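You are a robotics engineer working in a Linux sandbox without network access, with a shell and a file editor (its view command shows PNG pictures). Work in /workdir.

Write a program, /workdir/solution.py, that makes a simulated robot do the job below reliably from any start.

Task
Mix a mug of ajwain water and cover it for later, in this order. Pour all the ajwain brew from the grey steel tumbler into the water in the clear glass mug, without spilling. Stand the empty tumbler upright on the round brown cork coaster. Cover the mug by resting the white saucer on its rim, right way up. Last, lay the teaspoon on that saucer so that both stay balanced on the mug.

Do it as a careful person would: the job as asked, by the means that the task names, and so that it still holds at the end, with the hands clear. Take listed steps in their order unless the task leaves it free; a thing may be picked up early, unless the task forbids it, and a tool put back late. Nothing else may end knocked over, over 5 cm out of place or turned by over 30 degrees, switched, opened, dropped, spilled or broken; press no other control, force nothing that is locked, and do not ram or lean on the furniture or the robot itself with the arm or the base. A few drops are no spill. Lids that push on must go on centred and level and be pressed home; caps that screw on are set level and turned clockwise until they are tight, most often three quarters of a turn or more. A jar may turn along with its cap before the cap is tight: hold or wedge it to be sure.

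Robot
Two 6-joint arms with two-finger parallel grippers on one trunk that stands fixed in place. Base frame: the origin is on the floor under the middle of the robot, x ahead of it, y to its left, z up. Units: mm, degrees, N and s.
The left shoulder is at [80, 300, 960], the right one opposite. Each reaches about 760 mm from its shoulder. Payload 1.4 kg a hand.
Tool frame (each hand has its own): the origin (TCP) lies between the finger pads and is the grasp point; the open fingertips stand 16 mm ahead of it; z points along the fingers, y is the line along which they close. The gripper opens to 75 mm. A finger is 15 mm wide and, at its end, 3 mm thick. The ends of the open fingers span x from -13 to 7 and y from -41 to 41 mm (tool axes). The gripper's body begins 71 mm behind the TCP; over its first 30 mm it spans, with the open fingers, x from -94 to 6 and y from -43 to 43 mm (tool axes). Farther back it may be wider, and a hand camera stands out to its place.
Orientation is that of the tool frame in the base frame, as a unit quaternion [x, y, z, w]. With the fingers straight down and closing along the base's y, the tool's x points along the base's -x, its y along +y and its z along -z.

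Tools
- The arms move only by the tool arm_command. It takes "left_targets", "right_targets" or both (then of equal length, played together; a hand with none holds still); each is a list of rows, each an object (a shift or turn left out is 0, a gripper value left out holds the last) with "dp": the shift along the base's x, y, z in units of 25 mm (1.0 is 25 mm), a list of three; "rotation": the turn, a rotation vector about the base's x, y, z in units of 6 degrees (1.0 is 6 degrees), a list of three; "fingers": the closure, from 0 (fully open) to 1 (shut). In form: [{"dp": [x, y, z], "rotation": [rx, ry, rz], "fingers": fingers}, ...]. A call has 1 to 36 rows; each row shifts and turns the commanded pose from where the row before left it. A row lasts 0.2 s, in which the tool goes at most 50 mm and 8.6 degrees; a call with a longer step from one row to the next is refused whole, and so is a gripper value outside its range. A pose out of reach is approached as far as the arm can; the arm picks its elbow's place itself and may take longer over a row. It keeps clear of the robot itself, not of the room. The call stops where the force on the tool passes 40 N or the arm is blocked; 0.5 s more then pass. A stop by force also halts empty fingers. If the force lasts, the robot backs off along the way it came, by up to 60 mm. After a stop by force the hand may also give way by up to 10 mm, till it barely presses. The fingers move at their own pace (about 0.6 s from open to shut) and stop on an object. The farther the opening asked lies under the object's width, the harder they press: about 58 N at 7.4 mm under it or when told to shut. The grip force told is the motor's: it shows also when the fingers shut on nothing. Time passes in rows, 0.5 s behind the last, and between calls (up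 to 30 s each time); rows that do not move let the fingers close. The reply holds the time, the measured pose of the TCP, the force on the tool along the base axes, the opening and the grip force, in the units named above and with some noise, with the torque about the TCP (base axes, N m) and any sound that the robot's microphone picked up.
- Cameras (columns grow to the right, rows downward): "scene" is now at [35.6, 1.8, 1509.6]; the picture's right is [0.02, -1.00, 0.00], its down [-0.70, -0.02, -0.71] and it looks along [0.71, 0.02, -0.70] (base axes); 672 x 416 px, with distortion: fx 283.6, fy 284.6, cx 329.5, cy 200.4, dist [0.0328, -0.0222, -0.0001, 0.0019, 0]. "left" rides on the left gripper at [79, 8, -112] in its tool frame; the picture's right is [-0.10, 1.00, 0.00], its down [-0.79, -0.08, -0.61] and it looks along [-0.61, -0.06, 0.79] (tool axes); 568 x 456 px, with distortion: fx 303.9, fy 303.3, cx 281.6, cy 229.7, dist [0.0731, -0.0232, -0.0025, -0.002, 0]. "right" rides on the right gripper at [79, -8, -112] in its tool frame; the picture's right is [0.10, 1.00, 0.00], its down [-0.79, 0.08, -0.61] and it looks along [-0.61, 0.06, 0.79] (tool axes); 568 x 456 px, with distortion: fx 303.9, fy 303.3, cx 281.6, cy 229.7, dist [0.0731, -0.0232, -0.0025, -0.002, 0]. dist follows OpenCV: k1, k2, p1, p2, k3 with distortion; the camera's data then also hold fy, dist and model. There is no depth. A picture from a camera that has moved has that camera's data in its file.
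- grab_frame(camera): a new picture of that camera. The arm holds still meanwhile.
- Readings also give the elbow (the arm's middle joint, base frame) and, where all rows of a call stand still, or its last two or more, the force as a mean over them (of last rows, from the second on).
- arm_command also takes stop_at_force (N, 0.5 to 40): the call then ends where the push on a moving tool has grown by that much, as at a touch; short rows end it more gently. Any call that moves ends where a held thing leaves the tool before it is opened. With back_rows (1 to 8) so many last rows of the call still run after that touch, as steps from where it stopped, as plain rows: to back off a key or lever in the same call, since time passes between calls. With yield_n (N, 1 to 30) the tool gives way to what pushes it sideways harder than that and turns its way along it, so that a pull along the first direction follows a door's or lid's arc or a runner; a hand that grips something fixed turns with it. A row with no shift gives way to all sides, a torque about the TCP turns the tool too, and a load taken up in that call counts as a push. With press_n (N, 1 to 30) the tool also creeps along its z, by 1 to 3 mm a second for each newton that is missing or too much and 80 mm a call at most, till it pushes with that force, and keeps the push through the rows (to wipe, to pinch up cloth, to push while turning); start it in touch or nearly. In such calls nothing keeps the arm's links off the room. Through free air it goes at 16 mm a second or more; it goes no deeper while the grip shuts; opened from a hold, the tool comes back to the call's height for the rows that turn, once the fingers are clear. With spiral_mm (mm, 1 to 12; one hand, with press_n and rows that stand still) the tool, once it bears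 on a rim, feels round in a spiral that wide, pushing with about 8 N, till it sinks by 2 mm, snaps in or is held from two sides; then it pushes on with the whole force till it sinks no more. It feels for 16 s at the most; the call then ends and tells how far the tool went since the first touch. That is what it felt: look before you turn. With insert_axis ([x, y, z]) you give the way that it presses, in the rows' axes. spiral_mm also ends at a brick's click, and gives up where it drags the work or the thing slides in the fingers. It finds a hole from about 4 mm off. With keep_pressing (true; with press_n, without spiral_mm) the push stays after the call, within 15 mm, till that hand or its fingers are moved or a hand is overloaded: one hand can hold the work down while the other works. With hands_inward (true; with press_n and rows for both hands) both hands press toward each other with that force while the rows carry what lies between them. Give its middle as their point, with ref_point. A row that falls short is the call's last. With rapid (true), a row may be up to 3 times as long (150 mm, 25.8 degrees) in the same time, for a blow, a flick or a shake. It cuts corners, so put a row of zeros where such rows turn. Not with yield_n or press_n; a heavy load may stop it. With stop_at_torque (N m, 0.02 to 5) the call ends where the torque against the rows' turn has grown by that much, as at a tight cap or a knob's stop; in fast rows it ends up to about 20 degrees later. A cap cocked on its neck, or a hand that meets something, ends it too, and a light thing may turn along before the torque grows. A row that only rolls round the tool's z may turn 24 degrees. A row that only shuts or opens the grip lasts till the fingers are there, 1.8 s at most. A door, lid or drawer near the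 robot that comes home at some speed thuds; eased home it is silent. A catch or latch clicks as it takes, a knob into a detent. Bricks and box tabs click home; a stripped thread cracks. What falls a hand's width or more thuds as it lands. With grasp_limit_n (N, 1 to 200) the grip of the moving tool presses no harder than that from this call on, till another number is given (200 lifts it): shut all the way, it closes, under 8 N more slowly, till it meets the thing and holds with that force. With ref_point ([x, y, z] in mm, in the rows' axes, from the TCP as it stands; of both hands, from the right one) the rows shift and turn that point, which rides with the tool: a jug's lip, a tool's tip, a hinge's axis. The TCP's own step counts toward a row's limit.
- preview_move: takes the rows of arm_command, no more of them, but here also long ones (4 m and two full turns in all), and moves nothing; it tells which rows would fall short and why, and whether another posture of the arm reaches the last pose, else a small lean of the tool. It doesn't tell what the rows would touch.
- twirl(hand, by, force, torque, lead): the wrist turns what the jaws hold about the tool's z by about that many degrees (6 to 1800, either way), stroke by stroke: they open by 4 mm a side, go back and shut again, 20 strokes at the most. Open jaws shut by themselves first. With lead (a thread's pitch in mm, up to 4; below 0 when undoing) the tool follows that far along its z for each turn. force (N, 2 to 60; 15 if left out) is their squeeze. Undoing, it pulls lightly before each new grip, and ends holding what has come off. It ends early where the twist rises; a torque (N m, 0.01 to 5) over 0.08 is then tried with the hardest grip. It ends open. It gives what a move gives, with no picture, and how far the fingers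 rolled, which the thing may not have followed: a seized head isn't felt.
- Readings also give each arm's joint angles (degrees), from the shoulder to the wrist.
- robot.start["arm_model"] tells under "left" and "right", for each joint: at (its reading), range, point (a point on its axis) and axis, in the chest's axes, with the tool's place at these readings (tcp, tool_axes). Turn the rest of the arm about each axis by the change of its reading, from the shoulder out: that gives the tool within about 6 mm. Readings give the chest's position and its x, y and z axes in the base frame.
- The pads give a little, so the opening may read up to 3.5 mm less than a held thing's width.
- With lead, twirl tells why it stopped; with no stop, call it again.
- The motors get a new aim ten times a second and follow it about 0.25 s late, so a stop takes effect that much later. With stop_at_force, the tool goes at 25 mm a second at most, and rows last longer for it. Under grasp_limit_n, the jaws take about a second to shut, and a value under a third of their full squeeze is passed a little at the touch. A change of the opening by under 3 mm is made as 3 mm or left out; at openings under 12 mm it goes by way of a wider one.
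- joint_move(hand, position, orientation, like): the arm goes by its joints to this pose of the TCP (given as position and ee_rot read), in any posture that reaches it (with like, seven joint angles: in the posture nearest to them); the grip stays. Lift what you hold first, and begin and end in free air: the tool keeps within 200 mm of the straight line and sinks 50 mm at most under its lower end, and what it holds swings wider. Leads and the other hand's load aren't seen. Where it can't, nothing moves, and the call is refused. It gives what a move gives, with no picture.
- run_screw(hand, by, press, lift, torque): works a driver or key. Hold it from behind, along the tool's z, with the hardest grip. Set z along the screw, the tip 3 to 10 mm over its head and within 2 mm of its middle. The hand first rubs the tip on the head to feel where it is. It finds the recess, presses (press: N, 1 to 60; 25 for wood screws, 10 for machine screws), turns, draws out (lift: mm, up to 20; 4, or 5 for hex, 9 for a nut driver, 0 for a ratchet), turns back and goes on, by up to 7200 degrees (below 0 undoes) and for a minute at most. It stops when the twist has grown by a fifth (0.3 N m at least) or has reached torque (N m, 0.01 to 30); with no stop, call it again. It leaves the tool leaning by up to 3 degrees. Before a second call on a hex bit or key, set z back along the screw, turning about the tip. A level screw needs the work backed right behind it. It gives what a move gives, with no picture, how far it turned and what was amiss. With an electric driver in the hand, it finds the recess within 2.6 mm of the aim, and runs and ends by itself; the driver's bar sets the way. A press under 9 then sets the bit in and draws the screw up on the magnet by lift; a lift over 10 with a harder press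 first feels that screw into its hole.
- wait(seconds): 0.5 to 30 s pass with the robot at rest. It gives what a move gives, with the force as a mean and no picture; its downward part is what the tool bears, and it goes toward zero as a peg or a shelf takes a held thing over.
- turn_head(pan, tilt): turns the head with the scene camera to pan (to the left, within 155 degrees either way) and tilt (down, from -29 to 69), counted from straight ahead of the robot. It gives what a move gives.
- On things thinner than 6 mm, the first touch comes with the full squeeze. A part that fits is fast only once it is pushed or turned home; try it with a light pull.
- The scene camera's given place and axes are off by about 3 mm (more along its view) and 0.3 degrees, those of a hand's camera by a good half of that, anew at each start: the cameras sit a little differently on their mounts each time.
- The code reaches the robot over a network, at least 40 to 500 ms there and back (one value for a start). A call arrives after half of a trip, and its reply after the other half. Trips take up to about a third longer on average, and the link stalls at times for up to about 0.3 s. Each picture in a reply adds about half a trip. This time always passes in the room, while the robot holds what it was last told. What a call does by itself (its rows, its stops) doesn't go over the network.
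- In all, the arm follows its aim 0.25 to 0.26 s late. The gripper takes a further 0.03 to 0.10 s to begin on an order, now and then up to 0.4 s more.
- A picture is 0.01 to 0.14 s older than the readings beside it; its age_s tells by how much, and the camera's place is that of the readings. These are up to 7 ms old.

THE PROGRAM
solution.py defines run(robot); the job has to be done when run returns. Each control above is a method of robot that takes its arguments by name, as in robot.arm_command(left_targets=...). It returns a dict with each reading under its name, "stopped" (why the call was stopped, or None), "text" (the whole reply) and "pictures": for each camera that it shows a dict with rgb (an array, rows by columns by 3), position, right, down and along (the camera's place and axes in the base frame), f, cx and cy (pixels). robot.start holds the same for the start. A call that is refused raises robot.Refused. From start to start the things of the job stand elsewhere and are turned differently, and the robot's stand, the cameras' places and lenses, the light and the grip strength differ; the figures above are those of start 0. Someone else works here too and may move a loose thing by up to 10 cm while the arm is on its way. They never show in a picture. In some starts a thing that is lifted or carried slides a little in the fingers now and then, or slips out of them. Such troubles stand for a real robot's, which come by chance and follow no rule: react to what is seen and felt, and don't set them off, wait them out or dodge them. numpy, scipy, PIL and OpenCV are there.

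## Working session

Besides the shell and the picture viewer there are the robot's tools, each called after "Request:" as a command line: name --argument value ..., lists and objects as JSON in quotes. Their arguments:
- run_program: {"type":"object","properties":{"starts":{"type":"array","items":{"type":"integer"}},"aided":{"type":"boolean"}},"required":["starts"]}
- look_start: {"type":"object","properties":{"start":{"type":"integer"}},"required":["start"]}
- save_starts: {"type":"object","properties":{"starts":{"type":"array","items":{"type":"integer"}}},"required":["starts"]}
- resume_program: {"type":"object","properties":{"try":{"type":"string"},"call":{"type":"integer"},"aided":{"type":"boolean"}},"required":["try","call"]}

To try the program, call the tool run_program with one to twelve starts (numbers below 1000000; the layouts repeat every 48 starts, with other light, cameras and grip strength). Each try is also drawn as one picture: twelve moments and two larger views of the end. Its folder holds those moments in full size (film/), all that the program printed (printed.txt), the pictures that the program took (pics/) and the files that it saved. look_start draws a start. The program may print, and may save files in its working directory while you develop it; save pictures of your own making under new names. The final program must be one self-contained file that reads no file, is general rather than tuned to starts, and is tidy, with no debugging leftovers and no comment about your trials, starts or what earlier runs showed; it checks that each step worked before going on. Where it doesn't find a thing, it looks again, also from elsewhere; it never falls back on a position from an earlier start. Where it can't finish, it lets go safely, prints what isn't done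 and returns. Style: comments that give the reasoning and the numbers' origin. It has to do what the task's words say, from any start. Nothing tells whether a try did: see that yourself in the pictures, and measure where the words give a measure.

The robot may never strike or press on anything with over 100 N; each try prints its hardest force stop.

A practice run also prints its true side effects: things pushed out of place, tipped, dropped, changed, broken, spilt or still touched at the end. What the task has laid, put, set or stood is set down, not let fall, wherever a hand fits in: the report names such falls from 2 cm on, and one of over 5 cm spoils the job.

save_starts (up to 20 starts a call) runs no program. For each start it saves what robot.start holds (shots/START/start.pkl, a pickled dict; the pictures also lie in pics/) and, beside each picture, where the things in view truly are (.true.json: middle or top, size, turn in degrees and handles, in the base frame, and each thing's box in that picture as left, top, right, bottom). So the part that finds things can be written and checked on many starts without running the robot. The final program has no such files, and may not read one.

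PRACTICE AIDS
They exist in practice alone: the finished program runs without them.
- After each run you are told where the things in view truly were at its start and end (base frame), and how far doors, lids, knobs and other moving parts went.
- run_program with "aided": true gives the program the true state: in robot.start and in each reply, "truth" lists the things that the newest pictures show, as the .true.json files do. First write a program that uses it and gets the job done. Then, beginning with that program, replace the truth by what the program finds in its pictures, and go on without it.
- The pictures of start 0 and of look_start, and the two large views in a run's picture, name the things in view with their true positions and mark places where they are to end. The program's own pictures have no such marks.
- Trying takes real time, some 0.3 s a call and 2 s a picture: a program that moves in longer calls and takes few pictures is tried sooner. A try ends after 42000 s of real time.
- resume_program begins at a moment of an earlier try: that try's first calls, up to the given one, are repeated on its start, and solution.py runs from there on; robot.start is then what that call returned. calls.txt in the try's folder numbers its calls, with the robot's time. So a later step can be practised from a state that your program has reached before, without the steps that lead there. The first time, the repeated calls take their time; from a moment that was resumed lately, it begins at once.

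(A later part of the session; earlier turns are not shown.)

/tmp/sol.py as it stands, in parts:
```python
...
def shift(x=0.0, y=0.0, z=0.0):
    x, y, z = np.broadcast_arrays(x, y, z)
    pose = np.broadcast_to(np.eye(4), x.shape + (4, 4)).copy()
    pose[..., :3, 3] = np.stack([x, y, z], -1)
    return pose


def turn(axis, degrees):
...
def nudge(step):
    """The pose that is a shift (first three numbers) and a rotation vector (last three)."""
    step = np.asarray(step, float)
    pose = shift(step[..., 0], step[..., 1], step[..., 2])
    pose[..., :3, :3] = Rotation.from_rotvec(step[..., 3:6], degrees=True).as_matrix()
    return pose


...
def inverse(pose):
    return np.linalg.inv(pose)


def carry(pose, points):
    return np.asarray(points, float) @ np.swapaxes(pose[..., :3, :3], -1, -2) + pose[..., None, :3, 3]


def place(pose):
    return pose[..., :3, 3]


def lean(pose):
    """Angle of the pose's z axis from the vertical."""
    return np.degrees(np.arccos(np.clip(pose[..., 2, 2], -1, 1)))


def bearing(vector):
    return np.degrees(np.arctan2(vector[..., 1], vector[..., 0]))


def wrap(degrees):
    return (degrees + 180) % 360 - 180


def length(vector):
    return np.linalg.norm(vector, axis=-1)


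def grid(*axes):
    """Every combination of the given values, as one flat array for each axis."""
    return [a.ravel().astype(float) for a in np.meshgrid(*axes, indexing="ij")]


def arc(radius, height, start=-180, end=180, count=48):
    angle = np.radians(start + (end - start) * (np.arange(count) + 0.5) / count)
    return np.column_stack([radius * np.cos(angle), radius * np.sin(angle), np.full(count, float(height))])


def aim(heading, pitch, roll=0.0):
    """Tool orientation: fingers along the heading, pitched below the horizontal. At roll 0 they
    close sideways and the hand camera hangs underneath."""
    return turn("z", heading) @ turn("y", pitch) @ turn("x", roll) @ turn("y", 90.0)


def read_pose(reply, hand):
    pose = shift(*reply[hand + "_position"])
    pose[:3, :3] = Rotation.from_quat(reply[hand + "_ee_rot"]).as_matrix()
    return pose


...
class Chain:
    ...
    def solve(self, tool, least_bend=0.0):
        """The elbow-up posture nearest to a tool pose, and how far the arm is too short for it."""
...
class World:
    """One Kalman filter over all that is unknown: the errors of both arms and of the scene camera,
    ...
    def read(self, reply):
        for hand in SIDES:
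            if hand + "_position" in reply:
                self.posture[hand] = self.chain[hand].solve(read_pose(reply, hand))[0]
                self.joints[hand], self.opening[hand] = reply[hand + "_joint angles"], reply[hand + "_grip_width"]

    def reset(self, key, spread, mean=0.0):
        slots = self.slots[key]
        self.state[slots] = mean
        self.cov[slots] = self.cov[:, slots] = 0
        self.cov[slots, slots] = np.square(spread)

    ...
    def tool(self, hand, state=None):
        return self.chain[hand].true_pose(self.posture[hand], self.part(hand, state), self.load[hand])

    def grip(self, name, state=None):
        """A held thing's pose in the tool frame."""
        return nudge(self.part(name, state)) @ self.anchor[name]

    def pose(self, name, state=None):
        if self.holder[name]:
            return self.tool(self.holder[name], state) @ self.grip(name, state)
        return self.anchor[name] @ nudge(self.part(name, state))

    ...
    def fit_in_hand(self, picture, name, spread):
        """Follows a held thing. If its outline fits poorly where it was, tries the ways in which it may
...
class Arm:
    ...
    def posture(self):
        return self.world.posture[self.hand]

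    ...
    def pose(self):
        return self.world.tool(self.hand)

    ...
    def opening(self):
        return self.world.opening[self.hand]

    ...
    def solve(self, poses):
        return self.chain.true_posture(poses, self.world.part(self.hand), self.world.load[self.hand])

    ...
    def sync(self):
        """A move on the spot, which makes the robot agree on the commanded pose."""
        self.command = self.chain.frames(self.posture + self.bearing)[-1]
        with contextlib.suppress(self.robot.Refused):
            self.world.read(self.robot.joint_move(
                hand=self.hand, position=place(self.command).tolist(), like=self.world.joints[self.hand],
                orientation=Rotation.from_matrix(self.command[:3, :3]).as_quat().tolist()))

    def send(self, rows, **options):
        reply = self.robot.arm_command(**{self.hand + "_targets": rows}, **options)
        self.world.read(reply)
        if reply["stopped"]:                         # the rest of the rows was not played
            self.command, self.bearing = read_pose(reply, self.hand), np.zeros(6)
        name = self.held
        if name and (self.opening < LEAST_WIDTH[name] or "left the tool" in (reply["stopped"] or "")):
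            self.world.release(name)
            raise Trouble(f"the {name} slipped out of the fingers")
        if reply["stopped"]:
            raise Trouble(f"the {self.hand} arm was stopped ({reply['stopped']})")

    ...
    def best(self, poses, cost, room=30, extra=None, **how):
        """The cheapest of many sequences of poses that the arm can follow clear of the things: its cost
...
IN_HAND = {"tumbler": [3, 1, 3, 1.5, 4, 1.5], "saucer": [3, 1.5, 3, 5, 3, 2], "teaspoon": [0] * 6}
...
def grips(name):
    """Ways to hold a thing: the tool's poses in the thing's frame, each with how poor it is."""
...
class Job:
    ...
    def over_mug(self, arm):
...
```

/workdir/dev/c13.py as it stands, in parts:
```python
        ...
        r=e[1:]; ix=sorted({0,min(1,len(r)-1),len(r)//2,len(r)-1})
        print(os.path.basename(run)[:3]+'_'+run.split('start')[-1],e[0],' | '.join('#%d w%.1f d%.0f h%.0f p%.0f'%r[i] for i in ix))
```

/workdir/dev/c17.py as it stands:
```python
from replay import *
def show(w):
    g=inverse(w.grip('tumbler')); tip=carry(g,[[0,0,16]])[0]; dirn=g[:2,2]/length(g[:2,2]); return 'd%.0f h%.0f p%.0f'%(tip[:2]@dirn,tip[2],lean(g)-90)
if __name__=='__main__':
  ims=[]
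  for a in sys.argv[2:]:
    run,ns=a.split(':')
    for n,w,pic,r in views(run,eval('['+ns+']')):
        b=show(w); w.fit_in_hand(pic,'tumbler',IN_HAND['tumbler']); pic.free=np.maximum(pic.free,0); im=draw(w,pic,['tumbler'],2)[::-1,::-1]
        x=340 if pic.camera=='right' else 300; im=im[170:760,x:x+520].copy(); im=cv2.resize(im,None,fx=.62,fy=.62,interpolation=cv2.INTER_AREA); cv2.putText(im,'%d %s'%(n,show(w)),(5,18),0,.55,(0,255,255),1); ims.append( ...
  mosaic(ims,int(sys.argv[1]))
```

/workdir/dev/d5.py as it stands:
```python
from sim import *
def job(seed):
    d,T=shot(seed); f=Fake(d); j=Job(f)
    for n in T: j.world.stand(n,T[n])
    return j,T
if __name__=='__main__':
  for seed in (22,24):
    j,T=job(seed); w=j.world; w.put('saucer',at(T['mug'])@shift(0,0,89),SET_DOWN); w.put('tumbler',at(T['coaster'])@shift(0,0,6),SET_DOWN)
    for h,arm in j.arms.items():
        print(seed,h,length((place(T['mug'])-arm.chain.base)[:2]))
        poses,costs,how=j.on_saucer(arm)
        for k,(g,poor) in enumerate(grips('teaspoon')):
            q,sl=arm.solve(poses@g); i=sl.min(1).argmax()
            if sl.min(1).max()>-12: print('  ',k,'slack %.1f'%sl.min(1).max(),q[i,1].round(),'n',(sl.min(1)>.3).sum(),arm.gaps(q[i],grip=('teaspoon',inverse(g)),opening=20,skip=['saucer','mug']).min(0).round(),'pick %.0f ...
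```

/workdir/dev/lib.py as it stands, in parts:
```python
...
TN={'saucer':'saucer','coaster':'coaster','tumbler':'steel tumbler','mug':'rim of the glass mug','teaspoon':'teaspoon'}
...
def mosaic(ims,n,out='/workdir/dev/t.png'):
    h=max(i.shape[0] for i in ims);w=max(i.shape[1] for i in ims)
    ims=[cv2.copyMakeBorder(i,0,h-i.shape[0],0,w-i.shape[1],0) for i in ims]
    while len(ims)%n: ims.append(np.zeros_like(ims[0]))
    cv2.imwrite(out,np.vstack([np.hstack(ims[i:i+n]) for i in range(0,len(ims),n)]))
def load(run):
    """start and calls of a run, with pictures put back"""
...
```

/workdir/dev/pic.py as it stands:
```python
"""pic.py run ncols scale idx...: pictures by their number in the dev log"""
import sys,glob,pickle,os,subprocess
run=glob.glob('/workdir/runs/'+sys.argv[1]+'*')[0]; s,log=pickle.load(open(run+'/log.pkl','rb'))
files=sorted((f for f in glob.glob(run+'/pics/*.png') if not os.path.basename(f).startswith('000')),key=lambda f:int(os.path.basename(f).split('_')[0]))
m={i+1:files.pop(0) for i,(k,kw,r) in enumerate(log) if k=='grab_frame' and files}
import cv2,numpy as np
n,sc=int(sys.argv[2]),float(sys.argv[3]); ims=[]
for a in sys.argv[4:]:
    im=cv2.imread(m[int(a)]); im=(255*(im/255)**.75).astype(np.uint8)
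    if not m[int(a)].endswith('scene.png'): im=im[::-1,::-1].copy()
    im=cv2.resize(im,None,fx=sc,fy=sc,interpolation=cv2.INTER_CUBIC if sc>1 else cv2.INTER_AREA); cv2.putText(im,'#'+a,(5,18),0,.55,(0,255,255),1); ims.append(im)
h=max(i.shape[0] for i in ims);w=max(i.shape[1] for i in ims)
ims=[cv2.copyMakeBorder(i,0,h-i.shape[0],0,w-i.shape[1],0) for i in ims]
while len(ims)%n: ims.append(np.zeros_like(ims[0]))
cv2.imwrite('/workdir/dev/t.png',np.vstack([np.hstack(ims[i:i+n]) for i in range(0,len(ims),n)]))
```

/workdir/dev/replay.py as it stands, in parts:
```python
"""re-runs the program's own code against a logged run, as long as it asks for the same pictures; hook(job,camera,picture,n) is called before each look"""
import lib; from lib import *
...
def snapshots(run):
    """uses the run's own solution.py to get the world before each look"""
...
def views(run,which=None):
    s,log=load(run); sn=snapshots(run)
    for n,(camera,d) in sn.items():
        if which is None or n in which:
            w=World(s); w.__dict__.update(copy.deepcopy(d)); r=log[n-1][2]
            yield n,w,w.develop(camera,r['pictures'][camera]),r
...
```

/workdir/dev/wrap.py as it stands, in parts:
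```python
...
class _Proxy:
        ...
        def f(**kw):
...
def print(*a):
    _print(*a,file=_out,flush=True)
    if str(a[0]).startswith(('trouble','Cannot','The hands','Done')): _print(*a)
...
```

```bash
cd /workdir/dev; cat > c19.py <<'EOF'
from replay import *
ims=[]
for a in sys.argv[2:]:
    run,ns=a.split(':')
    for n,w,pic,r in views(run,eval('['+ns+']')):
        im=np.clip(255*(np.asarray(r['pictures'][pic.camera]['rgb'])[...,::-1]/255)**.7,0,255).astype(np.uint8).copy()
        cs,_=cv2.findContours(pic.free.astype(np.uint8),cv2.RETR_LIST,cv2.CHAIN_APPROX_NONE); cv2.drawContours(im,cs,-1,(255,0,255),1)
        im=im[::-1,::-1].copy(); cv2.putText(im,'%d w%.1f'%(n,w.opening[pic.camera]),(5,18),0,.55,(0,255,255),1); ims.append(im)
mosaic(ims,int(sys.argv[1]))
EOF
python c19.py 3 019_start22:57,66,71 019_start30:52,61,65
```

```text
(no output)
```

View /workdir/dev/t.png

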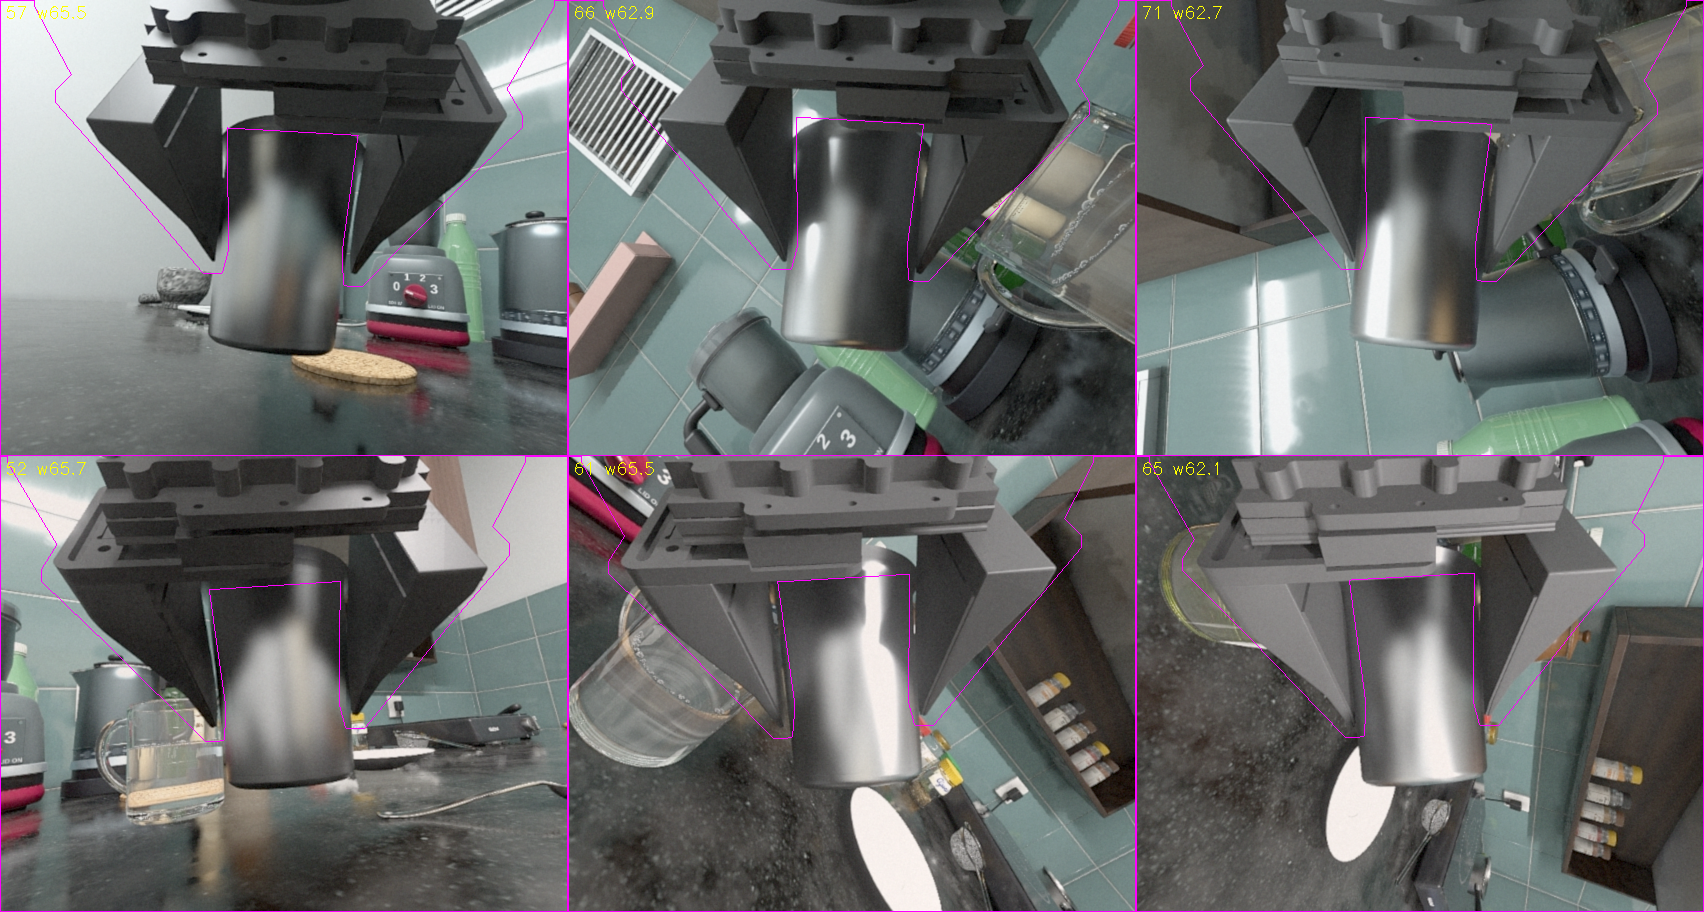

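```bash
cd /workdir/dev; cat > c20.py <<'EOF'
from lib import *
# relative error tumbler - mug while pouring, in the frame (x along the hand's heading), from the snapshots taken before the next picture
for run in sorted(glob.glob('/workdir/runs/01[4-9]*')+glob.glob('/workdir/runs/02*')):
    if len(sys.argv)>1 and not any(a in run for a in sys.argv[1:]): continue
    if not os.path.exists(run+'/snap.pkl'): continue
    sn=pickle.load(open(run+'/snap.pkl','rb')); s,log=pickle.load(open(run+'/log.pkl','rb')); w=World(s); ks=sorted(sn); o=''; mug=None
    for n,n2 in zip(ks,ks[1:]):
        T={t['name']:t for t in log[n-1][2].get('truth',[])}
        if TN['mug'] in T: mug=np.array(T[TN['mug']]['top'])
        w.__dict__.update(sn[n2][1]); w.posture=sn[n][1]['posture']; w.load=sn[n][1]['load']; h=w.holder.get('tumbler')
        if h and lean(w.pose('tumbler'))>55 and TN['tumbler'] in T:
            P=w.pose('tumbler'); R=turn('z',-bearing(w.tool(h)[:3,2]))[:3,:3]
            em=place(w.pose('mug'))+[0,0,90]-mug; e=place(P@shift(0,0,46.5))-np.array(T[TN['tumbler']]['centre'])-em
            lip=carry(P,arc(37,93,count=90)); lip=lip[lip[:,2].argmin()]-place(w.pose('mug'))-[0,0,90]
            o+=' | #%d %.0f/%d lip %s err %s'%(n,lean(P),T[TN['tumbler']]['tilt'],(R@lip).round().astype(int),(R@e).round().astype(int))
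    print(os.path.basename(run)[:3]+'_'+run.split('start')[-1],o[:230])
EOF
python c20.py; grep -i -h "spil" ../runs/019_start22/*.txt | head -5; ls ../runs/019_start22
```

```text
014_1  | #60 59/59 lip [  9 -16  29] err [2 0 2] | #62 83/83 lip [  0 -13  15] err [2 0 1] | #64 106/106 lip [  4 -11  19] err [ 1 -1  1]
014_14  | #60 62/61 lip [ 6 18 29] err [0 1 1] | #62 83/83 lip [ 3 11 20] err [0 0 0] | #64 105/105 lip [ 4 12 22] err [-1  1  0]
014_22  | #64 60/59 lip [ 2 18 40] err [-1  0  1] | #66 83/83 lip [ 2 10 21] err [-1  0  1] | #68 107/107 lip [ 3 10 28] err [ 0 -3  0]
014_25  | #59 59/60 lip [ 0 17 28] err [-1  2  1] | #61 84/84 lip [ 0 14 20] err [-4  4  4] | #63 107/107 lip [ 8 12 19] err [-3  3  4] | #77 60/60 lip [ 2 17 26] err [-1  3  1] | #79 84/84 lip [ 3 12 19] err [-1  3  3] | #81 107/106 lip
014_3  | #54 60/60 lip [  4 -13  32] err [ 1  1 -1] | #56 83/83 lip [  6 -11  20] err [ 0  0 -1] | #58 105/106 lip [  3 -12  22] err [ 1  0 -1]
014_33  | #54 59/60 lip [  4 -14  30] err [2 2 0] | #56 82/82 lip [ 5 -9 20] err [2 3 0] | #58 105/106 lip [ 5 -9 19] err [ 2  4 -1]
015_22  | #65 61/60 lip [ 4 19 28] err [-1  1  0] | #67 82/82 lip [ 1 10 24] err [0 0 0] | #69 107/105 lip [ 6 10 18] err [ 0  0 -1]
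015_24  | #88 60/60 lip [-1 16 32] err [ 2 -1  1] | #89 60/60 lip [ 1 16 31] err [ 1 -1  0] | #91 83/83 lip [ 0 11 28] err [ 1 -1  0] | #92 83/83 lip [ 0 11 28] err [ 1 -1  0] | #94 105/105 lip [ 2  9 25] err [ 2 -2 -3]
015_25  | #56 60/59 lip [ 2 15 36] err [-2  2  1] | #58 80/82 lip [ 3  8 29] err [-1  2  4] | #61 107/107 lip [ 4 14 22] err [-2  3  5]
015_30  | #54 61/60 lip [  3 -17  34] err [ 1 -2  1] | #56 82/82 lip [  1 -13  31] err [ 0 -4  1] | #58 107/107 lip [ 5 -8 16] err [1 0 1]
015_34  | #55 61/61 lip [  2 -18  31] err [ 1 -1  0] | #57 83/82 lip [  5 -10  24] err [1 0 0] | #59 106/105 lip [  2 -12  22] err [-1  0  0]
015_40  | #58 60/59 lip [ 0 19 32] err [-1  1 -2] | #60 83/83 lip [ 1 13 21] err [-2  1  0] | #62 105/105 lip [ 3  9 27] err [-3  1 -1]
016_22  | #65 59/59 lip [ 3 17 41] err [ 0 -1  1] | #67 82/83 lip [ 1 11 27] err [ 0 -2  0] | #69 106/105 lip [ 0 10 26] err [-1  0  0]
016_24  | #95 61/61 lip [ 3 17 39] err [ 1 -3  0] | #97 84/83 lip [ 3 13 32] err [ 2 -1  0] | #99 105/106 lip [ 0 10 31] err [ 1 -2 -3]
016_25  | #58 59/58 lip [ 4 14 38] err [-1  2  1] | #60 82/82 lip [ 4 10 26] err [-1  2  3] | #62 107/106 lip [ 4 13 21] err [-3  2  5]
016_30  | #55 59/60 lip [  6 -13  35] err [ 2 -2  1] | #57 83/83 lip [  5 -10  28] err [ 0 -2  2] | #59 105/107 lip [ 3 -9 21] err [2 1 2]
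016_34  | #58 60/59 lip [  9 -17  28] err [1 0 0] | #60 83/82 lip [  4 -11  22] err [0 0 0] | #61 83/82 lip [  4 -11  22] err [0 0 0] | #63 106/105 lip [  5 -10  20] err [ 0 -1  0]
016_40  | #86 60/59 lip [ 5 16 29] err [ 1 -2  1] | #88 82/81 lip [ 1  7 21] err [-1 -2  0] | #90 107/106 lip [ 1  6 18] err [-2 -1  0]
017_19  | #58 60/60 lip [  1 -17  35] err [ 3  0 -2] | #60 84/83 lip [  4 -11  22] err [ 7  5 -1] | #62 104/105 lip [ -5 -13   7] err [-3  1  0] | #75 61/62 lip [  4 -19  33] err [ 3  2 -1] | #77 84/85 lip [  3 -18  33] err [ 2  0 -2] | 
017_24  | #88 60/63 lip [ 3 16 32] err [  3 -18  11] | #89 60/63 lip [ 3 16 32] err [  3 -18  11] | #91 83/85 lip [ 2 12 26] err [  0 -21   3] | #92 83/85 lip [ 2 12 26] err [  0 -21   2] | #94 106/107 lip [ 3 12 17] err [ -1 -21  -7] | 
017_25  | #58 60/59 lip [ 2 15 34] err [-1  1  1] | #60 81/81 lip [ 3  7 28] err [-2  1  3] | #62 107/107 lip [ 4 14 20] err [-2  2  4]
017_30  | #53 59/59 lip [  2 -17  36] err [ 2 -1  1]
017_34  | #57 62/61 lip [  2 -16  31] err [ 1  1 -1] | #59 81/80 lip [-2 -7 26] err [-1  0  0] | #61 104/104 lip [ 7 -8 28] err [0 1 0]
017_40  | #56 60/59 lip [ 0 16 33] err [-2 -1 -1] | #58 81/83 lip [ 2 12 25] err [-1  0 -1] | #60 107/107 lip [ 5 11 24] err [-2  1  0]
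018_2  | #52 69/69 lip [  3 -16  33] err [-5 -1  4] | #56 104/105 lip [  2 -10  28] err [-9 -1  4] | #98 68/68 lip [  3 -11  33] err [-3  0  1] | #102 104/106 lip [ 7 -5 26] err [-1 -1 -1] | #145 69/69 lip [  5 -13  28] err [ 1  1 -2] |
018_30  | #56 68/71 lip [  5 -14  30] err [-3 -3  4] | #60 105/107 lip [ 7 -5 28] err [-2  1  2] | #103 69/71 lip [  2 -15  25] err [ 1 -2  0] | #107 106/107 lip [  4 -11  27] err [ 1 -2  1] | #152 73/71 lip [ 11 -10  19] err [-1 -3  2] 
018_40  | #55 70/69 lip [ 8 14 28] err [-2  0  0] | #59 104/106 lip [ 2  6 19] err [-5  0  2] | #106 67/66 lip [ 6 12 32] err [-1  0 -1] | #110 106/106 lip [ 4 11 21] err [-2  1 -1] | #153 68/69 lip [ 8 13 27] err [-4  1  2] | #157 104/1
019_19  | #62 60/61 lip [ -5 -18  25] err [0 2 0] | #64 82/84 lip [15 -9 19] err [ 8  4 -1] | #67 106/108 lip [-11 -18  24] err [ 0  0 -2]
019_22  | #66 57/57 lip [ 7 13 44] err [2 1 3] | #69 82/83 lip [-7 11 41] err [ 0 -1  3] | #71 108/107 lip [-7  9 34] err [ 3 -5  1] | #90 60/60 lip [ 5 16 30] err [3 0 0] | #92 83/82 lip [ 4 10 21] err [3 0 1] | #94 107/106 lip [ 6 11 2
019_24  | #90 61/61 lip [-4 20 44] err [-6  0 -1] | #92 81/82 lip [ 4  9 34] err [-4 -2  0] | #95 106/107 lip [-6 12 37] err [-6 -1 -2]
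019_30  | #61 61/60 lip [  0 -15  35] err [2 0 1] | #63 84/83 lip [  0 -13  28] err [-1 -2  2] | #65 105/106 lip [ 5 -8 22] err [-1 -1  3]
019_40  | #57 58/59 lip [ 4 18 38] err [-2  0  1] | #59 82/84 lip [ 1 11 29] err [-4  0  2] | #61 106/107 lip [ 6  9 26] err [-3 -2  2]
019_46  | #52 60/59 lip [ 4 17 36] err [-3 -1  0] | #54 82/82 lip [ 6  9 29] err [-3  0  0] | #56 105/106 lip [ 5 10 22] err [-3  1 -1]
calls.txt
dev.txt
film
film.png
log.pkl
pics
printed.txt
snap.pkl
solution.py
```

```bash
cd /workdir/dev; cat > c21.py <<'EOF'
from lib import *
run=glob.glob('/workdir/runs/'+sys.argv[1]+'*')[0]; lo,hi,h=int(sys.argv[2]),int(sys.argv[3]),sys.argv[4]
sn=pickle.load(open(run+'/snap.pkl','rb')); s,log=pickle.load(open(run+'/log.pkl','rb')); w=World(s); ks=sorted(sn)
cmd=None
for n,(k,kw,r) in enumerate(log,1):
    if k=='joint_move' and kw['hand']==h: cmd=shift(*kw['position']); cmd[:3,:3]=Rotation.from_quat(kw['orientation']).as_matrix()
    if k=='arm_command' and h+'_targets' in kw:
        show=lo<=n<=hi
        if show: w.__dict__.update(sn[min(m for m in ks if m>n)][1])
        def rep(tag,pose):
            q=w.chain[h].solve(pose)[0]; w.posture=dict(w.posture); w.posture[h]=q; P=w.pose('tumbler')
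            lip=carry(P,arc(37,93,count=90)); lip=lip[lip[:,2].argmin()]-place(w.pose('mug'))-[0,0,90]
            print(n,tag,'lean %.0f toward %.0f'%(lean(P),bearing(P[:3,2])),'lip',lip.round(),'q',q.round())
        for i,row in enumerate(kw[h+'_targets']):
            dp=25*np.array(row.get('dp',[0,0,0])); p=place(cmd)+dp; cmd=nudge(np.r_[0,0,0,6*np.array(row.get('rotation',[0,0,0]))])@cmd; cmd[:3,3]=p
            if show and i%6==3: rep('cmd',cmd)
        if show: rep('END',read_pose(r,h))
print(w.chain[h].low.round(),w.chain[h].high.round(), place(w.pose('mug')))
EOF
python c21.py 019_start22 62 70 right; grep -v "^ *[0-9]* *\(arm_command\|grab\)" ../runs/019_start22/calls.txt | head; cat ../runs/019_start22/printed.txt | head
```

```text
63 cmd lean 2 toward -160 lip [-174.   37.   71.] q [ 23. -59.  64.  17.  16.  -4.]
63 cmd lean 2 toward -148 lip [-132.   65.   75.] q [ 25. -46.  42.  26.  15.  -3.]
63 cmd lean 12 toward -83 lip [-63.  55.  78.] q [ 24. -36.  26.  29.  16.   9.]
63 cmd lean 30 toward -79 lip [-39.  41.  79.] q [ 22. -35.  25.  22.  18.  28.]
63 cmd lean 42 toward -80 lip [-21.  26.  72.] q [ 19. -33.  25.  16.  19.  41.]
63 cmd lean 46 toward -80 lip [-17.  22.  67.] q [ 19. -32.  26.  14.  20.  45.]
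63 END lean 45 toward -78 lip [-18.  24.  55.] q [ 19. -33.  27.  15.  20.  45.]
65 cmd lean 48 toward -78 lip [-14.  20.  58.] q [ 19. -32.  28.  11.  19.  46.]
65 cmd lean 52 toward -82 lip [-10.  15.  61.] q [ 18. -33.  31.   6.  17.  51.]
65 cmd lean 59 toward -84 lip [-10.  11.  71.] q [ 18. -34.  34.  -1.  16.  58.]
65 cmd lean 62 toward -85 lip [-10.  10.  73.] q [ 18. -35.  36.  -3.  16.  60.]
65 END lean 60 toward -82 lip [-8. 14. 42.] q [ 18. -33.  36.  -1.  16.  60.]
67 cmd lean 60 toward -80 lip [-7. 10. 69.] q [ 18. -35.  37.  -4.  15.  61.]
67 cmd lean 65 toward -83 lip [-11.  14.  69.] q [ 19. -36.  42. -11.  12.  66.]
67 cmd lean 70 toward -85 lip [-14.  13.  68.] q [ 19. -36.  46. -18.   9.  71.]
67 END lean 69 toward -84 lip [-9. 13. 39.] q [ 19. -35.  46. -17.   9.  71.]
68 cmd lean 72 toward -86 lip [-11.   9.  60.] q [ 19. -36.  46. -19.   8.  73.]
68 cmd lean 78 toward -86 lip [-9.  7. 43.] q [ 19. -34.  47. -23.   7.  79.]
68 cmd lean 83 toward -86 lip [-9.  6. 43.] q [ 19. -33.  48. -26.   6.  84.]
68 END lean 83 toward -86 lip [-11.   9.  40.] q [ 19. -34.  49. -25.   7.  84.]
70 cmd lean 84 toward -86 lip [-9.  5. 43.] q [ 19. -33.  48. -27.   6.  86.]
70 cmd lean 89 toward -86 lip [-8.  6. 45.] q [ 19. -32.  48. -29.   5.  90.]
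70 cmd lean 95 toward -86 lip [-8.  6. 41.] q [ 19. -31.  48. -32.   4.  96.]
70 cmd lean 102 toward -86 lip [-9.  6. 36.] q [ 18. -31.  49. -35.   3. 103.]
70 cmd lean 106 toward -85 lip [-9.  6. 36.] q [ 18. -30.  50. -37.   3. 107.]
70 END lean 106 toward -85 lip [-8.  8. 37.] q [ 19. -31.  50. -36.   3. 107.]
[-148. -178.   16.  -74.  -88. -118.] [173.  28. 161. 102.  88. 118.] [753.98 -60.37 909.65]
1 0.9 s joint_move
2 1.7 s joint_move
3 4.8 s arm_command
4 7.8 s arm_command
5 9.1 s turn_head
6 12.5 s arm_command
7 16.0 s arm_command
8 16.1 s grab_frame
9 20.8 s turn_head
10 20.9 s grab_frame
trouble: the brew has not been seen to go into the mug
Done.
```

```bash
cd /workdir/dev; python pic.py 019_start22 3 1 64 66 69 71 77 84 2>&1 | tail -3
```

```text
(no output)
```

View /workdir/dev/t.png

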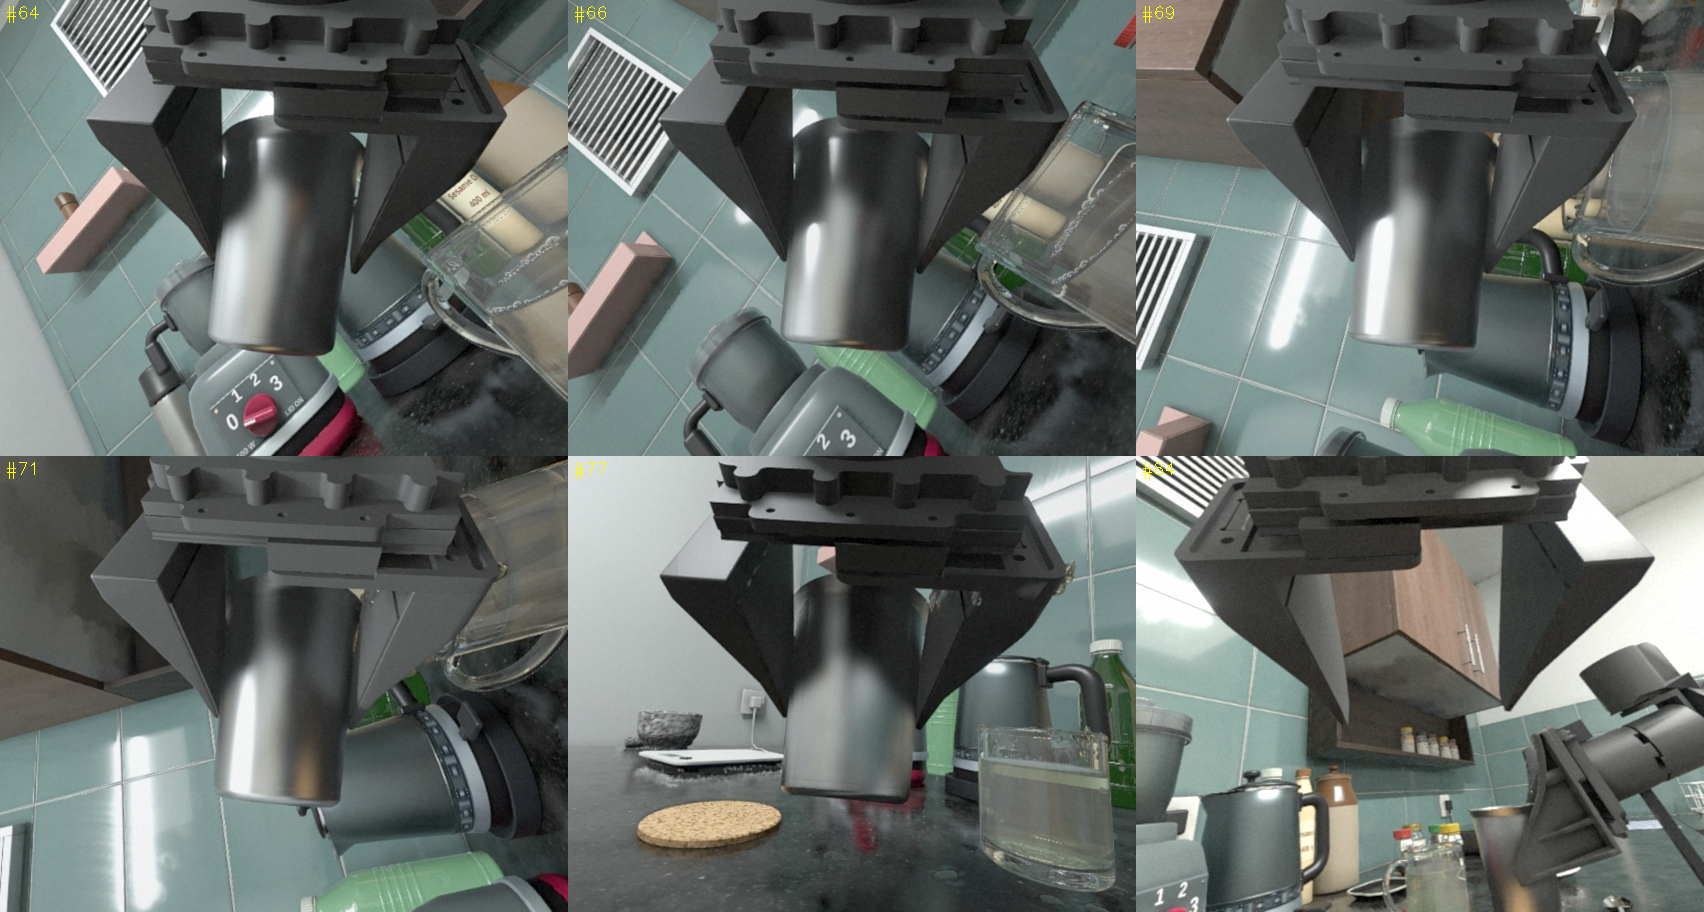

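```bash
cd /workdir/dev; cat > c22.py <<'EOF'
from lib import *
# angle round the lip from the hand's side to the lowest point of the lip, at the pictures of each pour
for run in sorted(glob.glob('/workdir/runs/01[4-9]*')+glob.glob('/workdir/runs/02*')):
    if len(sys.argv)>1 and not any(a in run for a in sys.argv[1:]): continue
    if not os.path.exists(run+'/snap.pkl') or '018' in run: continue
    sn=pickle.load(open(run+'/snap.pkl','rb')); s,log=pickle.load(open(run+'/log.pkl','rb')); w=World(s); o=''
    for n in sorted(sn):
        w.__dict__.update(sn[n][1]); h=w.holder.get('tumbler')
        if h and lean(w.pose('tumbler'))>75:
            P=w.pose('tumbler'); down=-P[2,:3]; fwd=inverse(w.grip('tumbler'))[:3,2]
            o+=' %.0f(w%.0f)'%(abs(wrap(bearing(down)-bearing(fwd))),w.opening[h])
    print(os.path.basename(run)[:3]+'_'+run.split('start')[-1],o[:28],end=' | ')
EOF
python c22.py; echo; cat > c23.py <<'EOF'
from d5 import *
swing, spin, sense, height, short, veer = grid(np.arange(-60, 61, 10), [50, 65, 80, 90, 100], [1, -1],[16, 26, 40], [0, 4, 8, 12], [0, 25])
for seed in eval(sys.argv[1]):
    j,T=job(seed)
    for h,arm in j.arms.items():
        D=length((place(T['mug'])-arm.chain.base)[:2])
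        if D>745: continue
        poses,costs,how=j.over_mug(arm); o='%d %s %.0f'%(seed,h[0],D)
        for k,(g,poor) in list(enumerate(grips('tumbler')))[:2]:
            o+=' || g%d'%k
            for sp in (65,80,90):
                c,i=arm.best(poses@g,np.where(spin==sp,costs,np.inf),grip=('tumbler',inverse(g)),**how)
                o+=' %d:'%sp+('--' if i is None else '%.0f(s%d h%d)'%(c,short[i],height[i]))
        print(o,flush=True)
EOF
python c23.py "[22,24,19,47,33,32,18]"
```

```text
014_1  79(w64) 79(w64) | 014_14  79(w64) 80(w64) | 014_22  89(w64) 90(w64) | 014_25  79(w64) 79(w64) 80(w64) 80( | 014_3  80(w63) 81(w63) | 014_33  81(w68) 81(w68) | 015_22  80(w64) 79(w63) | 015_24  81(w63) 81(w63) 81(w63) | 015_25  71(w64) 70(w64) | 015_30  71(w63) 70(w63) | 015_34  70(w64) 70(w64) | 015_40  69(w64) 70(w64) | 016_22  90(w65) 90(w64) | 016_24  90(w63) 90(w63) | 016_25  71(w64) 70(w64) | 016_30  71(w62) 70(w62) | 016_34  80(w64) 80(w64) 80(w64) | 016_40  79(w63) 81(w62) | 017_19  71(w64) 69(w64) 81(w64) 82( | 017_24  80(w64) 80(w64) 79(w63) 79( | 017_25  70(w63) 70(w63) | 017_30  70(w67) | 017_34  69(w62) 70(w62) | 017_40  70(w67) 71(w67) | 019_19  81(w62) 81(w62) | 019_22  101(w63) 100(w63) 80(w62) 8 | 019_24  90(w61) 91(w61) | 019_30  65(w66) 65(w62) | 019_40  66(w66) 66(w66) | 019_46  64(w68) 64(w68) | 
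22 r 728 || g0 65:-- 80:-- 90:-- || g1 65:-- 80:-- 90:112(s12 h16)
24 l 737 || g0 65:-- 80:-- 90:-- || g1 65:-- 80:-- 90:--
24 r 728 || g0 65:-- 80:-- 90:-- || g1 65:-- 80:-- 90:111(s12 h16)
19 l 713 || g0 65:-- 80:-- 90:-- || g1 65:-- 80:93(s12 h16) 90:65(s8 h40)
19 r 704 || g0 65:-- 80:108(s12 h16) 90:71(s12 h40) || g1 65:-- 80:60(s8 h16) 90:47(s4 h40)
47 l 712 || g0 65:-- 80:-- 90:-- || g1 65:-- 80:90(s12 h16) 90:62(s8 h40)
47 r 693 || g0 65:-- 80:60(s8 h26) 90:52(s4 h40) || g1 65:-- 80:46(s4 h16) 90:38(s4 h40)
33 l 699 || g0 65:-- 80:84(s8 h16) 90:60(s8 h40) || g1 65:-- 80:54(s4 h16) 90:40(s4 h40)
33 r 738 || g0 65:-- 80:-- 90:-- || g1 65:-- 80:-- 90:--
32 l 692 || g0 65:-- 80:58(s8 h26) 90:51(s4 h40) || g1 65:-- 80:45(s4 h26) 90:38(s4 h40)
32 r 674 || g0 65:-- 80:31(s4 h40) 90:44(s0 h40) || g1 65:52(s8 h16) 80:27(s0 h40) 90:35(s0 h40)
18 l 689 || g0 65:-- 80:52(s8 h26) 90:50(s4 h40) || g1 65:-- 80:39(s4 h26) 90:36(s4 h40)
18 r 660 || g0 65:44(s4 h16) 80:27(s0 h40) 90:42(s0 h40) || g1 65:29(s4 h16) 80:27(s0 h40) 90:35(s0 h40)
```

```bash
cd /workdir/dev; cat > c24.py <<'EOF'
from lib import *
for run in sorted(glob.glob('/workdir/runs/01[4-9]*')+glob.glob('/workdir/runs/0[2-9]*')):
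    if len(sys.argv)>1 and not any(a in run for a in sys.argv[1:]): continue
    if not os.path.exists(run+'/log.pkl') or '018' in run: continue
    s,log=pickle.load(open(run+'/log.pkl','rb')); T={}
    for k,kw,r in log:
        if isinstance(r,dict):
            for t in r.get('truth',[]): T[t['name']]=t
    if not T: continue
    c=lambda n: np.array(T[TN[n]].get('centre') or T[TN[n]]['top'])
    L=open(run+'/dev.txt').read().split('\n')
    print(os.path.basename(run),'tum %.0f tilt %s'%(length((c('tumbler')-c('coaster'))[:2]),T[TN['tumbler']]['tilt']),'sau %.0f'%length((c('saucer')-c('mug'))[:2]),'tea %.0f'%length((c('teaspoon')-c('saucer'))[:2]),' '.join(l[5:8]+l.split()[2][0]+l.split()[3] for l in L if l.startswith('PICK')),'t=%d'%log[-1][2]['clock'])
EOF
python c24.py _start24 _start25 _start30 _start34 _start40 _start46 _start14
```

```text
Traceback (most recent call last):
  File "/workdir/dev/c24.py", line 12, in <module>
    print(os.path.basename(run),'tum %.0f tilt %s'%(length((c('tumbler')-c('coaster'))[:2]),T[TN['tumbler']]['tilt']),'sau %.0f'%length((c('saucer')-c('mug'))[:2]),'tea %.0f'%length((c('teaspoon')-c('saucer'))[:2]),' '.join(l[5:8]+l.split()[2][0]+l.split()[3] for l in L if l.startswith('PICK')),'t=%d'%log[-1][2]['clock'])
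                                                                                                                                                                                                                                                                                                               ~~~~~~~~~~^^^^^^^^^
KeyError: 'clock'
```

```bash
cd /workdir/dev; sed -i "s/'t=%d'%log\[-1\]\[2\]\['clock'\]/'t=%d'%max(r.get('clock',0) for k,_,r in log if isinstance(r,dict))/" c24.py; python c24.py _start24 _start25 _start30 _start34 _start40 _start46 _start14
```

```text
014_start14 tum 23 tilt 0 sau 1 tea 10 tumr0 saur0 tear15 tear15 tear15 tear15 tear15 t=384
014_start25 tum 325 tilt 0 sau 268 tea 339 tumr1 t=353
015_start24 tum 24 tilt 0 sau 181 tea 243 tuml0 tumr1 tuml3 tuml2 t=331
015_start25 tum 12 tilt 0 sau 11 tea 30 tumr0 saur0 tear6 t=759
015_start30 tum 273 tilt 0 sau 277 tea 251 tuml0 tuml2 tuml2 t=252
015_start34 tum 25 tilt 0 sau 1 tea 16 tuml0 saur0 tear12 t=348
015_start40 tum 652 tilt 180 sau 169 tea 163 tumr0 tuml2 tumr1 tumr1 tumr1 tumr1 t=832
016_start24 tum 290 tilt 2 sau 181 tea 243 tuml0 tumr1 t=234
016_start25 tum 8 tilt 0 sau 2 tea 6 tumr0 tumr2 saur0 saul1 tear6 t=451
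016_start30 tum 2 tilt 0 sau 2 tea 3 tuml0 tuml2 saur0 saul1 tear21 t=468
016_start34 tum 23 tilt 0 sau 4 tea 17 tuml0 tuml2 tuml2 saur0 saur0 saul1 tear12 teal12 teal12 teal12 teal12 tear12 t=685
016_start40 tum 4 tilt 0 sau 1 tea 0 tumr0 tumr0 tuml2 saur0 saur0 saul1 tear21 t=586
017_start24 tum 1328 tilt 84 sau 181 tea 178 tuml0 tumr1 t=376
017_start25 tum 18 tilt 0 sau 0 tea 7 tumr0 tumr3 saur0 tear6 t=388
017_start30 tum 361 tilt 84 sau 277 tea 264 tuml0 tumr0 tumr0 tumr0 tumr0 tumr0 tumr0 tumr0 tumr0 tumr0 tumr0 t=1044
017_start34 tum 9 tilt 0 sau 1 tea 21 tuml0 tuml2 saur0 tear12 teal12 tear12 teal12 tear12 teal12 teal12 tear12 teal12 tear12 t=613
017_start40 tum 7 tilt 0 sau 9 tea 5 tumr0 tuml2 tuml2 saur0 saur0 tear21 t=595
019_start24 tum 35 tilt 0 sau 181 tea 243 tuml0 tumr1 tuml3 tuml3 tuml4 t=498
019_start30 tum 93 tilt 84 sau 3 tea 5 tuml0 tuml3 tuml3 saur0 tear21 t=798
019_start40 tum 9 tilt 0 sau 1 tea 4 tumr0 tuml3 saur0 tear21 t=465
019_start46 tum 3 tilt 0 sau 0 tea 15 tumr0 saur0 tear13 t=349
```

```bash
cd /workdir/dev; cat ed.py; cat > c25.py <<'EOF'
from replay import *
from c17 import show
# replays the in-hand tracking of the tumbler over whole episodes
E=[]
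for run in sys.argv[1:]:
    last=None; o=run[:3]+'_'+run.split('start')[-1]; sn=snapshots(run)
    ns=[n for n,(cam,d) in sn.items() if d['holder'].get('tumbler')==cam]
    for n,w,pic,r in views(run,ns):
        if last is None or n-last[0]>14 or last[2]!=pic.camera: o+='\n   '; w.squeezed=w.opening[pic.camera]-9
        else: w.anchor['tumbler']=last[1]; w.reset('tumbler',1); w.squeezed=last[3]
        b=w.grip('tumbler'); w.fit_in_hand(pic,'tumbler',IN_HAND['tumbler']); last=(n,w.grip('tumbler'),pic.camera,getattr(w,'squeezed',0))
        t=[t for t in r['truth'] if t['name']==TN['tumbler']]; e=''
        if t and t[0]['tilt']<30: e='(%+.0f)'%(lean(w.pose('tumbler'))-t[0]['tilt']); E.append(lean(w.pose('tumbler'))-t[0]['tilt'])
        o+=' #%d w%.1f %s%s%s|'%(n,w.opening[pic.camera],show(w).replace(' ',''),e,'L' if np.allclose(b,w.grip('tumbler')) else '')
    print(o)
print('tilt rms %.1f'%np.sqrt(np.mean(np.square(E))),'over 5:',(np.abs(E)>5).sum(),len(E))
EOF
time python c25.py 019_start19 019_start22 019_start24 019_start30 019_start40 019_start46 017_start24
```

```text
def sub(f,a,b):
    f='/workdir/src/p%d.py'%f; s=open(f).read(); assert s.count(a)==1,(f,a,s.count(a)); open(f,'w').write(s.replace(a,b))
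def cut(f,a,b,new):
    f='/workdir/src/p%d.py'%f; s=open(f).read(); assert s.count(a)==1,(f,a,s.count(a)); i=s.index(a); j=s.index(b,i) if b else len(s); open(f,'w').write(s[:i]+new+s[j:])
019_19
    #48 w62.1 d9h31p24(-2)| #51 w62.1 d11h28p33(+8)| #53 w62.1 d11h30p25(-3)| #55 w62.1 d9h31p23(-1)| #57 w62.1 d7h33p21(+2)| #58 w62.1 d5h33p20(+2)| #60 w62.1 d4h31p25| #62 w62.1 d5h31p24| #64 w61.9 d5h31p25| #67 w61.9 d-4h33p25| #73 w61.9 d4h32p25(-2)| #74 w61.9 d5h32p24(-1)| #77 w61.9 d8h30p23(-1)| #79 w61.9 d9h29p23(-0)|
019_22
    #57 w65.5 d6h39p25(-1)| #59 w65.5 d-0h41p26(-1)| #61 w65.5 d0h40p27(-0)| #62 w65.5 d0h40p27(-0)| #64 w65.5 d1h41p24| #66 w62.9 d1h42p18| #69 w62.9 d1h40p18| #71 w62.7 d-5h37p29| #77 w62.4 d0h40p16(+1)| #78 w62.4 d0h41p16(+1)| #80 w62.4 d0h40p15(+0)| #82 w62.4 d-2h40p18(+1)| #86 w62.4 d0h40p14(+1)| #88 w62.4 d0h40p16| #90 w62.4 d1h41p16| #92 w62.4 d0h40p16| #94 w61.6 d-1h39p14| #100 w60.8 d-3h38p14(+0)| #101 w60.8 d-3h38p15(+1)| #103 w60.8 d-3h38p15(-2)L| #105 w60.8 d-1h39p16(-3)| #107 w60.8 d-1h38p14(-1)|
019_24
    #46 w66.8 d9h31p29(+0)| #49 w66.8 d8h31p27(+0)|
    #79 w62.7 d7h37p24(-3)| #81 w61.4 d10h36p19(-5)| #83 w61.4 d10h33p24(+1)| #85 w61.4 d10h34p22(-1)| #86 w61.4 d8h35p14(+1)| #88 w61.4 d3h35p14| #90 w61.4 d6h33p13| #92 w61.2 d8h33p20| #95 w61.2 d9h34p24| #101 w59.9 d8h29p10(+1)| #102 w59.9 d8h28p9(+1)| #104 w59.9 d7h28p9(+1)| #106 w59.9 d7h28p9(+2)|
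    #133 w63.4 d-2h58p12(+1)| #135 w63.4 d-3h58p14(-1)|
    #162 w67.3 d-3h62p20(+0)| #164 w67.3 d-4h62p21(-0)| #166 w67.3 d-4h62p21(-0)|
019_30
    #52 w65.7 d8h29p29(+0)| #54 w65.5 d8h30p28(-1)| #56 w65.5 d8h30p28(-1)| #57 w65.5 d8h30p28(-1)| #59 w65.5 d8h31p25| #61 w65.5 d7h30p26| #63 w65.5 d14h35p15| #65 w62.1 d11h33p13| #71 w61.6 d11h33p15(+10)| #72 w61.6 d11h33p15(+10)| #74 w61.5 d12h33p14(+11)|
    #101 w70.3 d0h63p23(+0)| #103 w70.3 d0h63p23(+1)|
    #129 w72.7 d5h69p19(-1)| #131 w65.7 d5h69p19(-9)L| #133 w65.5 d4h67p1(-0)| #135 w65.5 d4h67p-0(+1)|
019_40
    #48 w66.6 d8h30p28(+1)| #50 w66.6 d8h30p29(+1)| #52 w66.6 d7h30p29(+1)| #53 w66.6 d8h30p29(+1)| #55 w66.6 d9h30p27| #57 w66.6 d10h31p28| #59 w66.2 d11h30p30| #61 w66.2 d8h31p31| #67 w66.2 d3h32p33(-1)| #68 w66.2 d2h32p28(+1)| #70 w66.2 d4h32p29(-1)|
    #99 w70.2 d3h63p22(-0)| #101 w63.0 d-1h60p12(-1)| #103 w63.0 d-2h59p12(-0)| #105 w63.0 d-4h59p13(-0)|
019_46
    #43 w67.8 d9h30p29(-0)| #45 w67.8 d12h29p32(+2)| #47 w67.8 d13h28p32(+3)| #48 w67.8 d14h28p32(+3)| #50 w67.8 d13h30p28| #52 w67.8 d11h31p28| #54 w67.8 d10h32p28| #56 w67.8 d10h31p30| #62 w67.7 d11h30p32(+1)| #63 w67.7 d11h29p32(+1)| #66 w67.5 d11h30p32(+2)| #68 w67.5 d11h30p32(+2)|
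017_24
    #46 w63.6 d-0h50p21(-1)| #49 w63.6 d-1h49p20(+0)|
    #77 w64.7 d3h55p14(-1)| #79 w63.7 d4h81p-1(-6)| #80 w63.7 d2h80p-4(-3)| #82 w63.7 d1h80p-5(-2)| #83 w63.7 d1h80p-5(-3)| #85 w63.7 d0h79p-6| #86 w63.7 d-0h79p-6| #88 w63.7 d-1h79p-6| #89 w63.7 d-1h79p-6| #91 w63.6 d-1h79p-6| #92 w63.6 d-1h79p-6| #94 w63.4 d-3h78p-9| #95 w63.4 d-2h78p-8| #100 w59.8 d-7h79p-5(-4)| #101 w59.8 d-7h79p-5(-4)| #102 w59.8 d-8h79p-5(-4)| #104 w59.8 d-9h78p-6(-2)| #105 w59.8 d-10h77p-6(-2)|
tilt rms 2.9 over 5: 6 84
real	2m23.139s
user	4m20.618s
sys	0m3.625s
```

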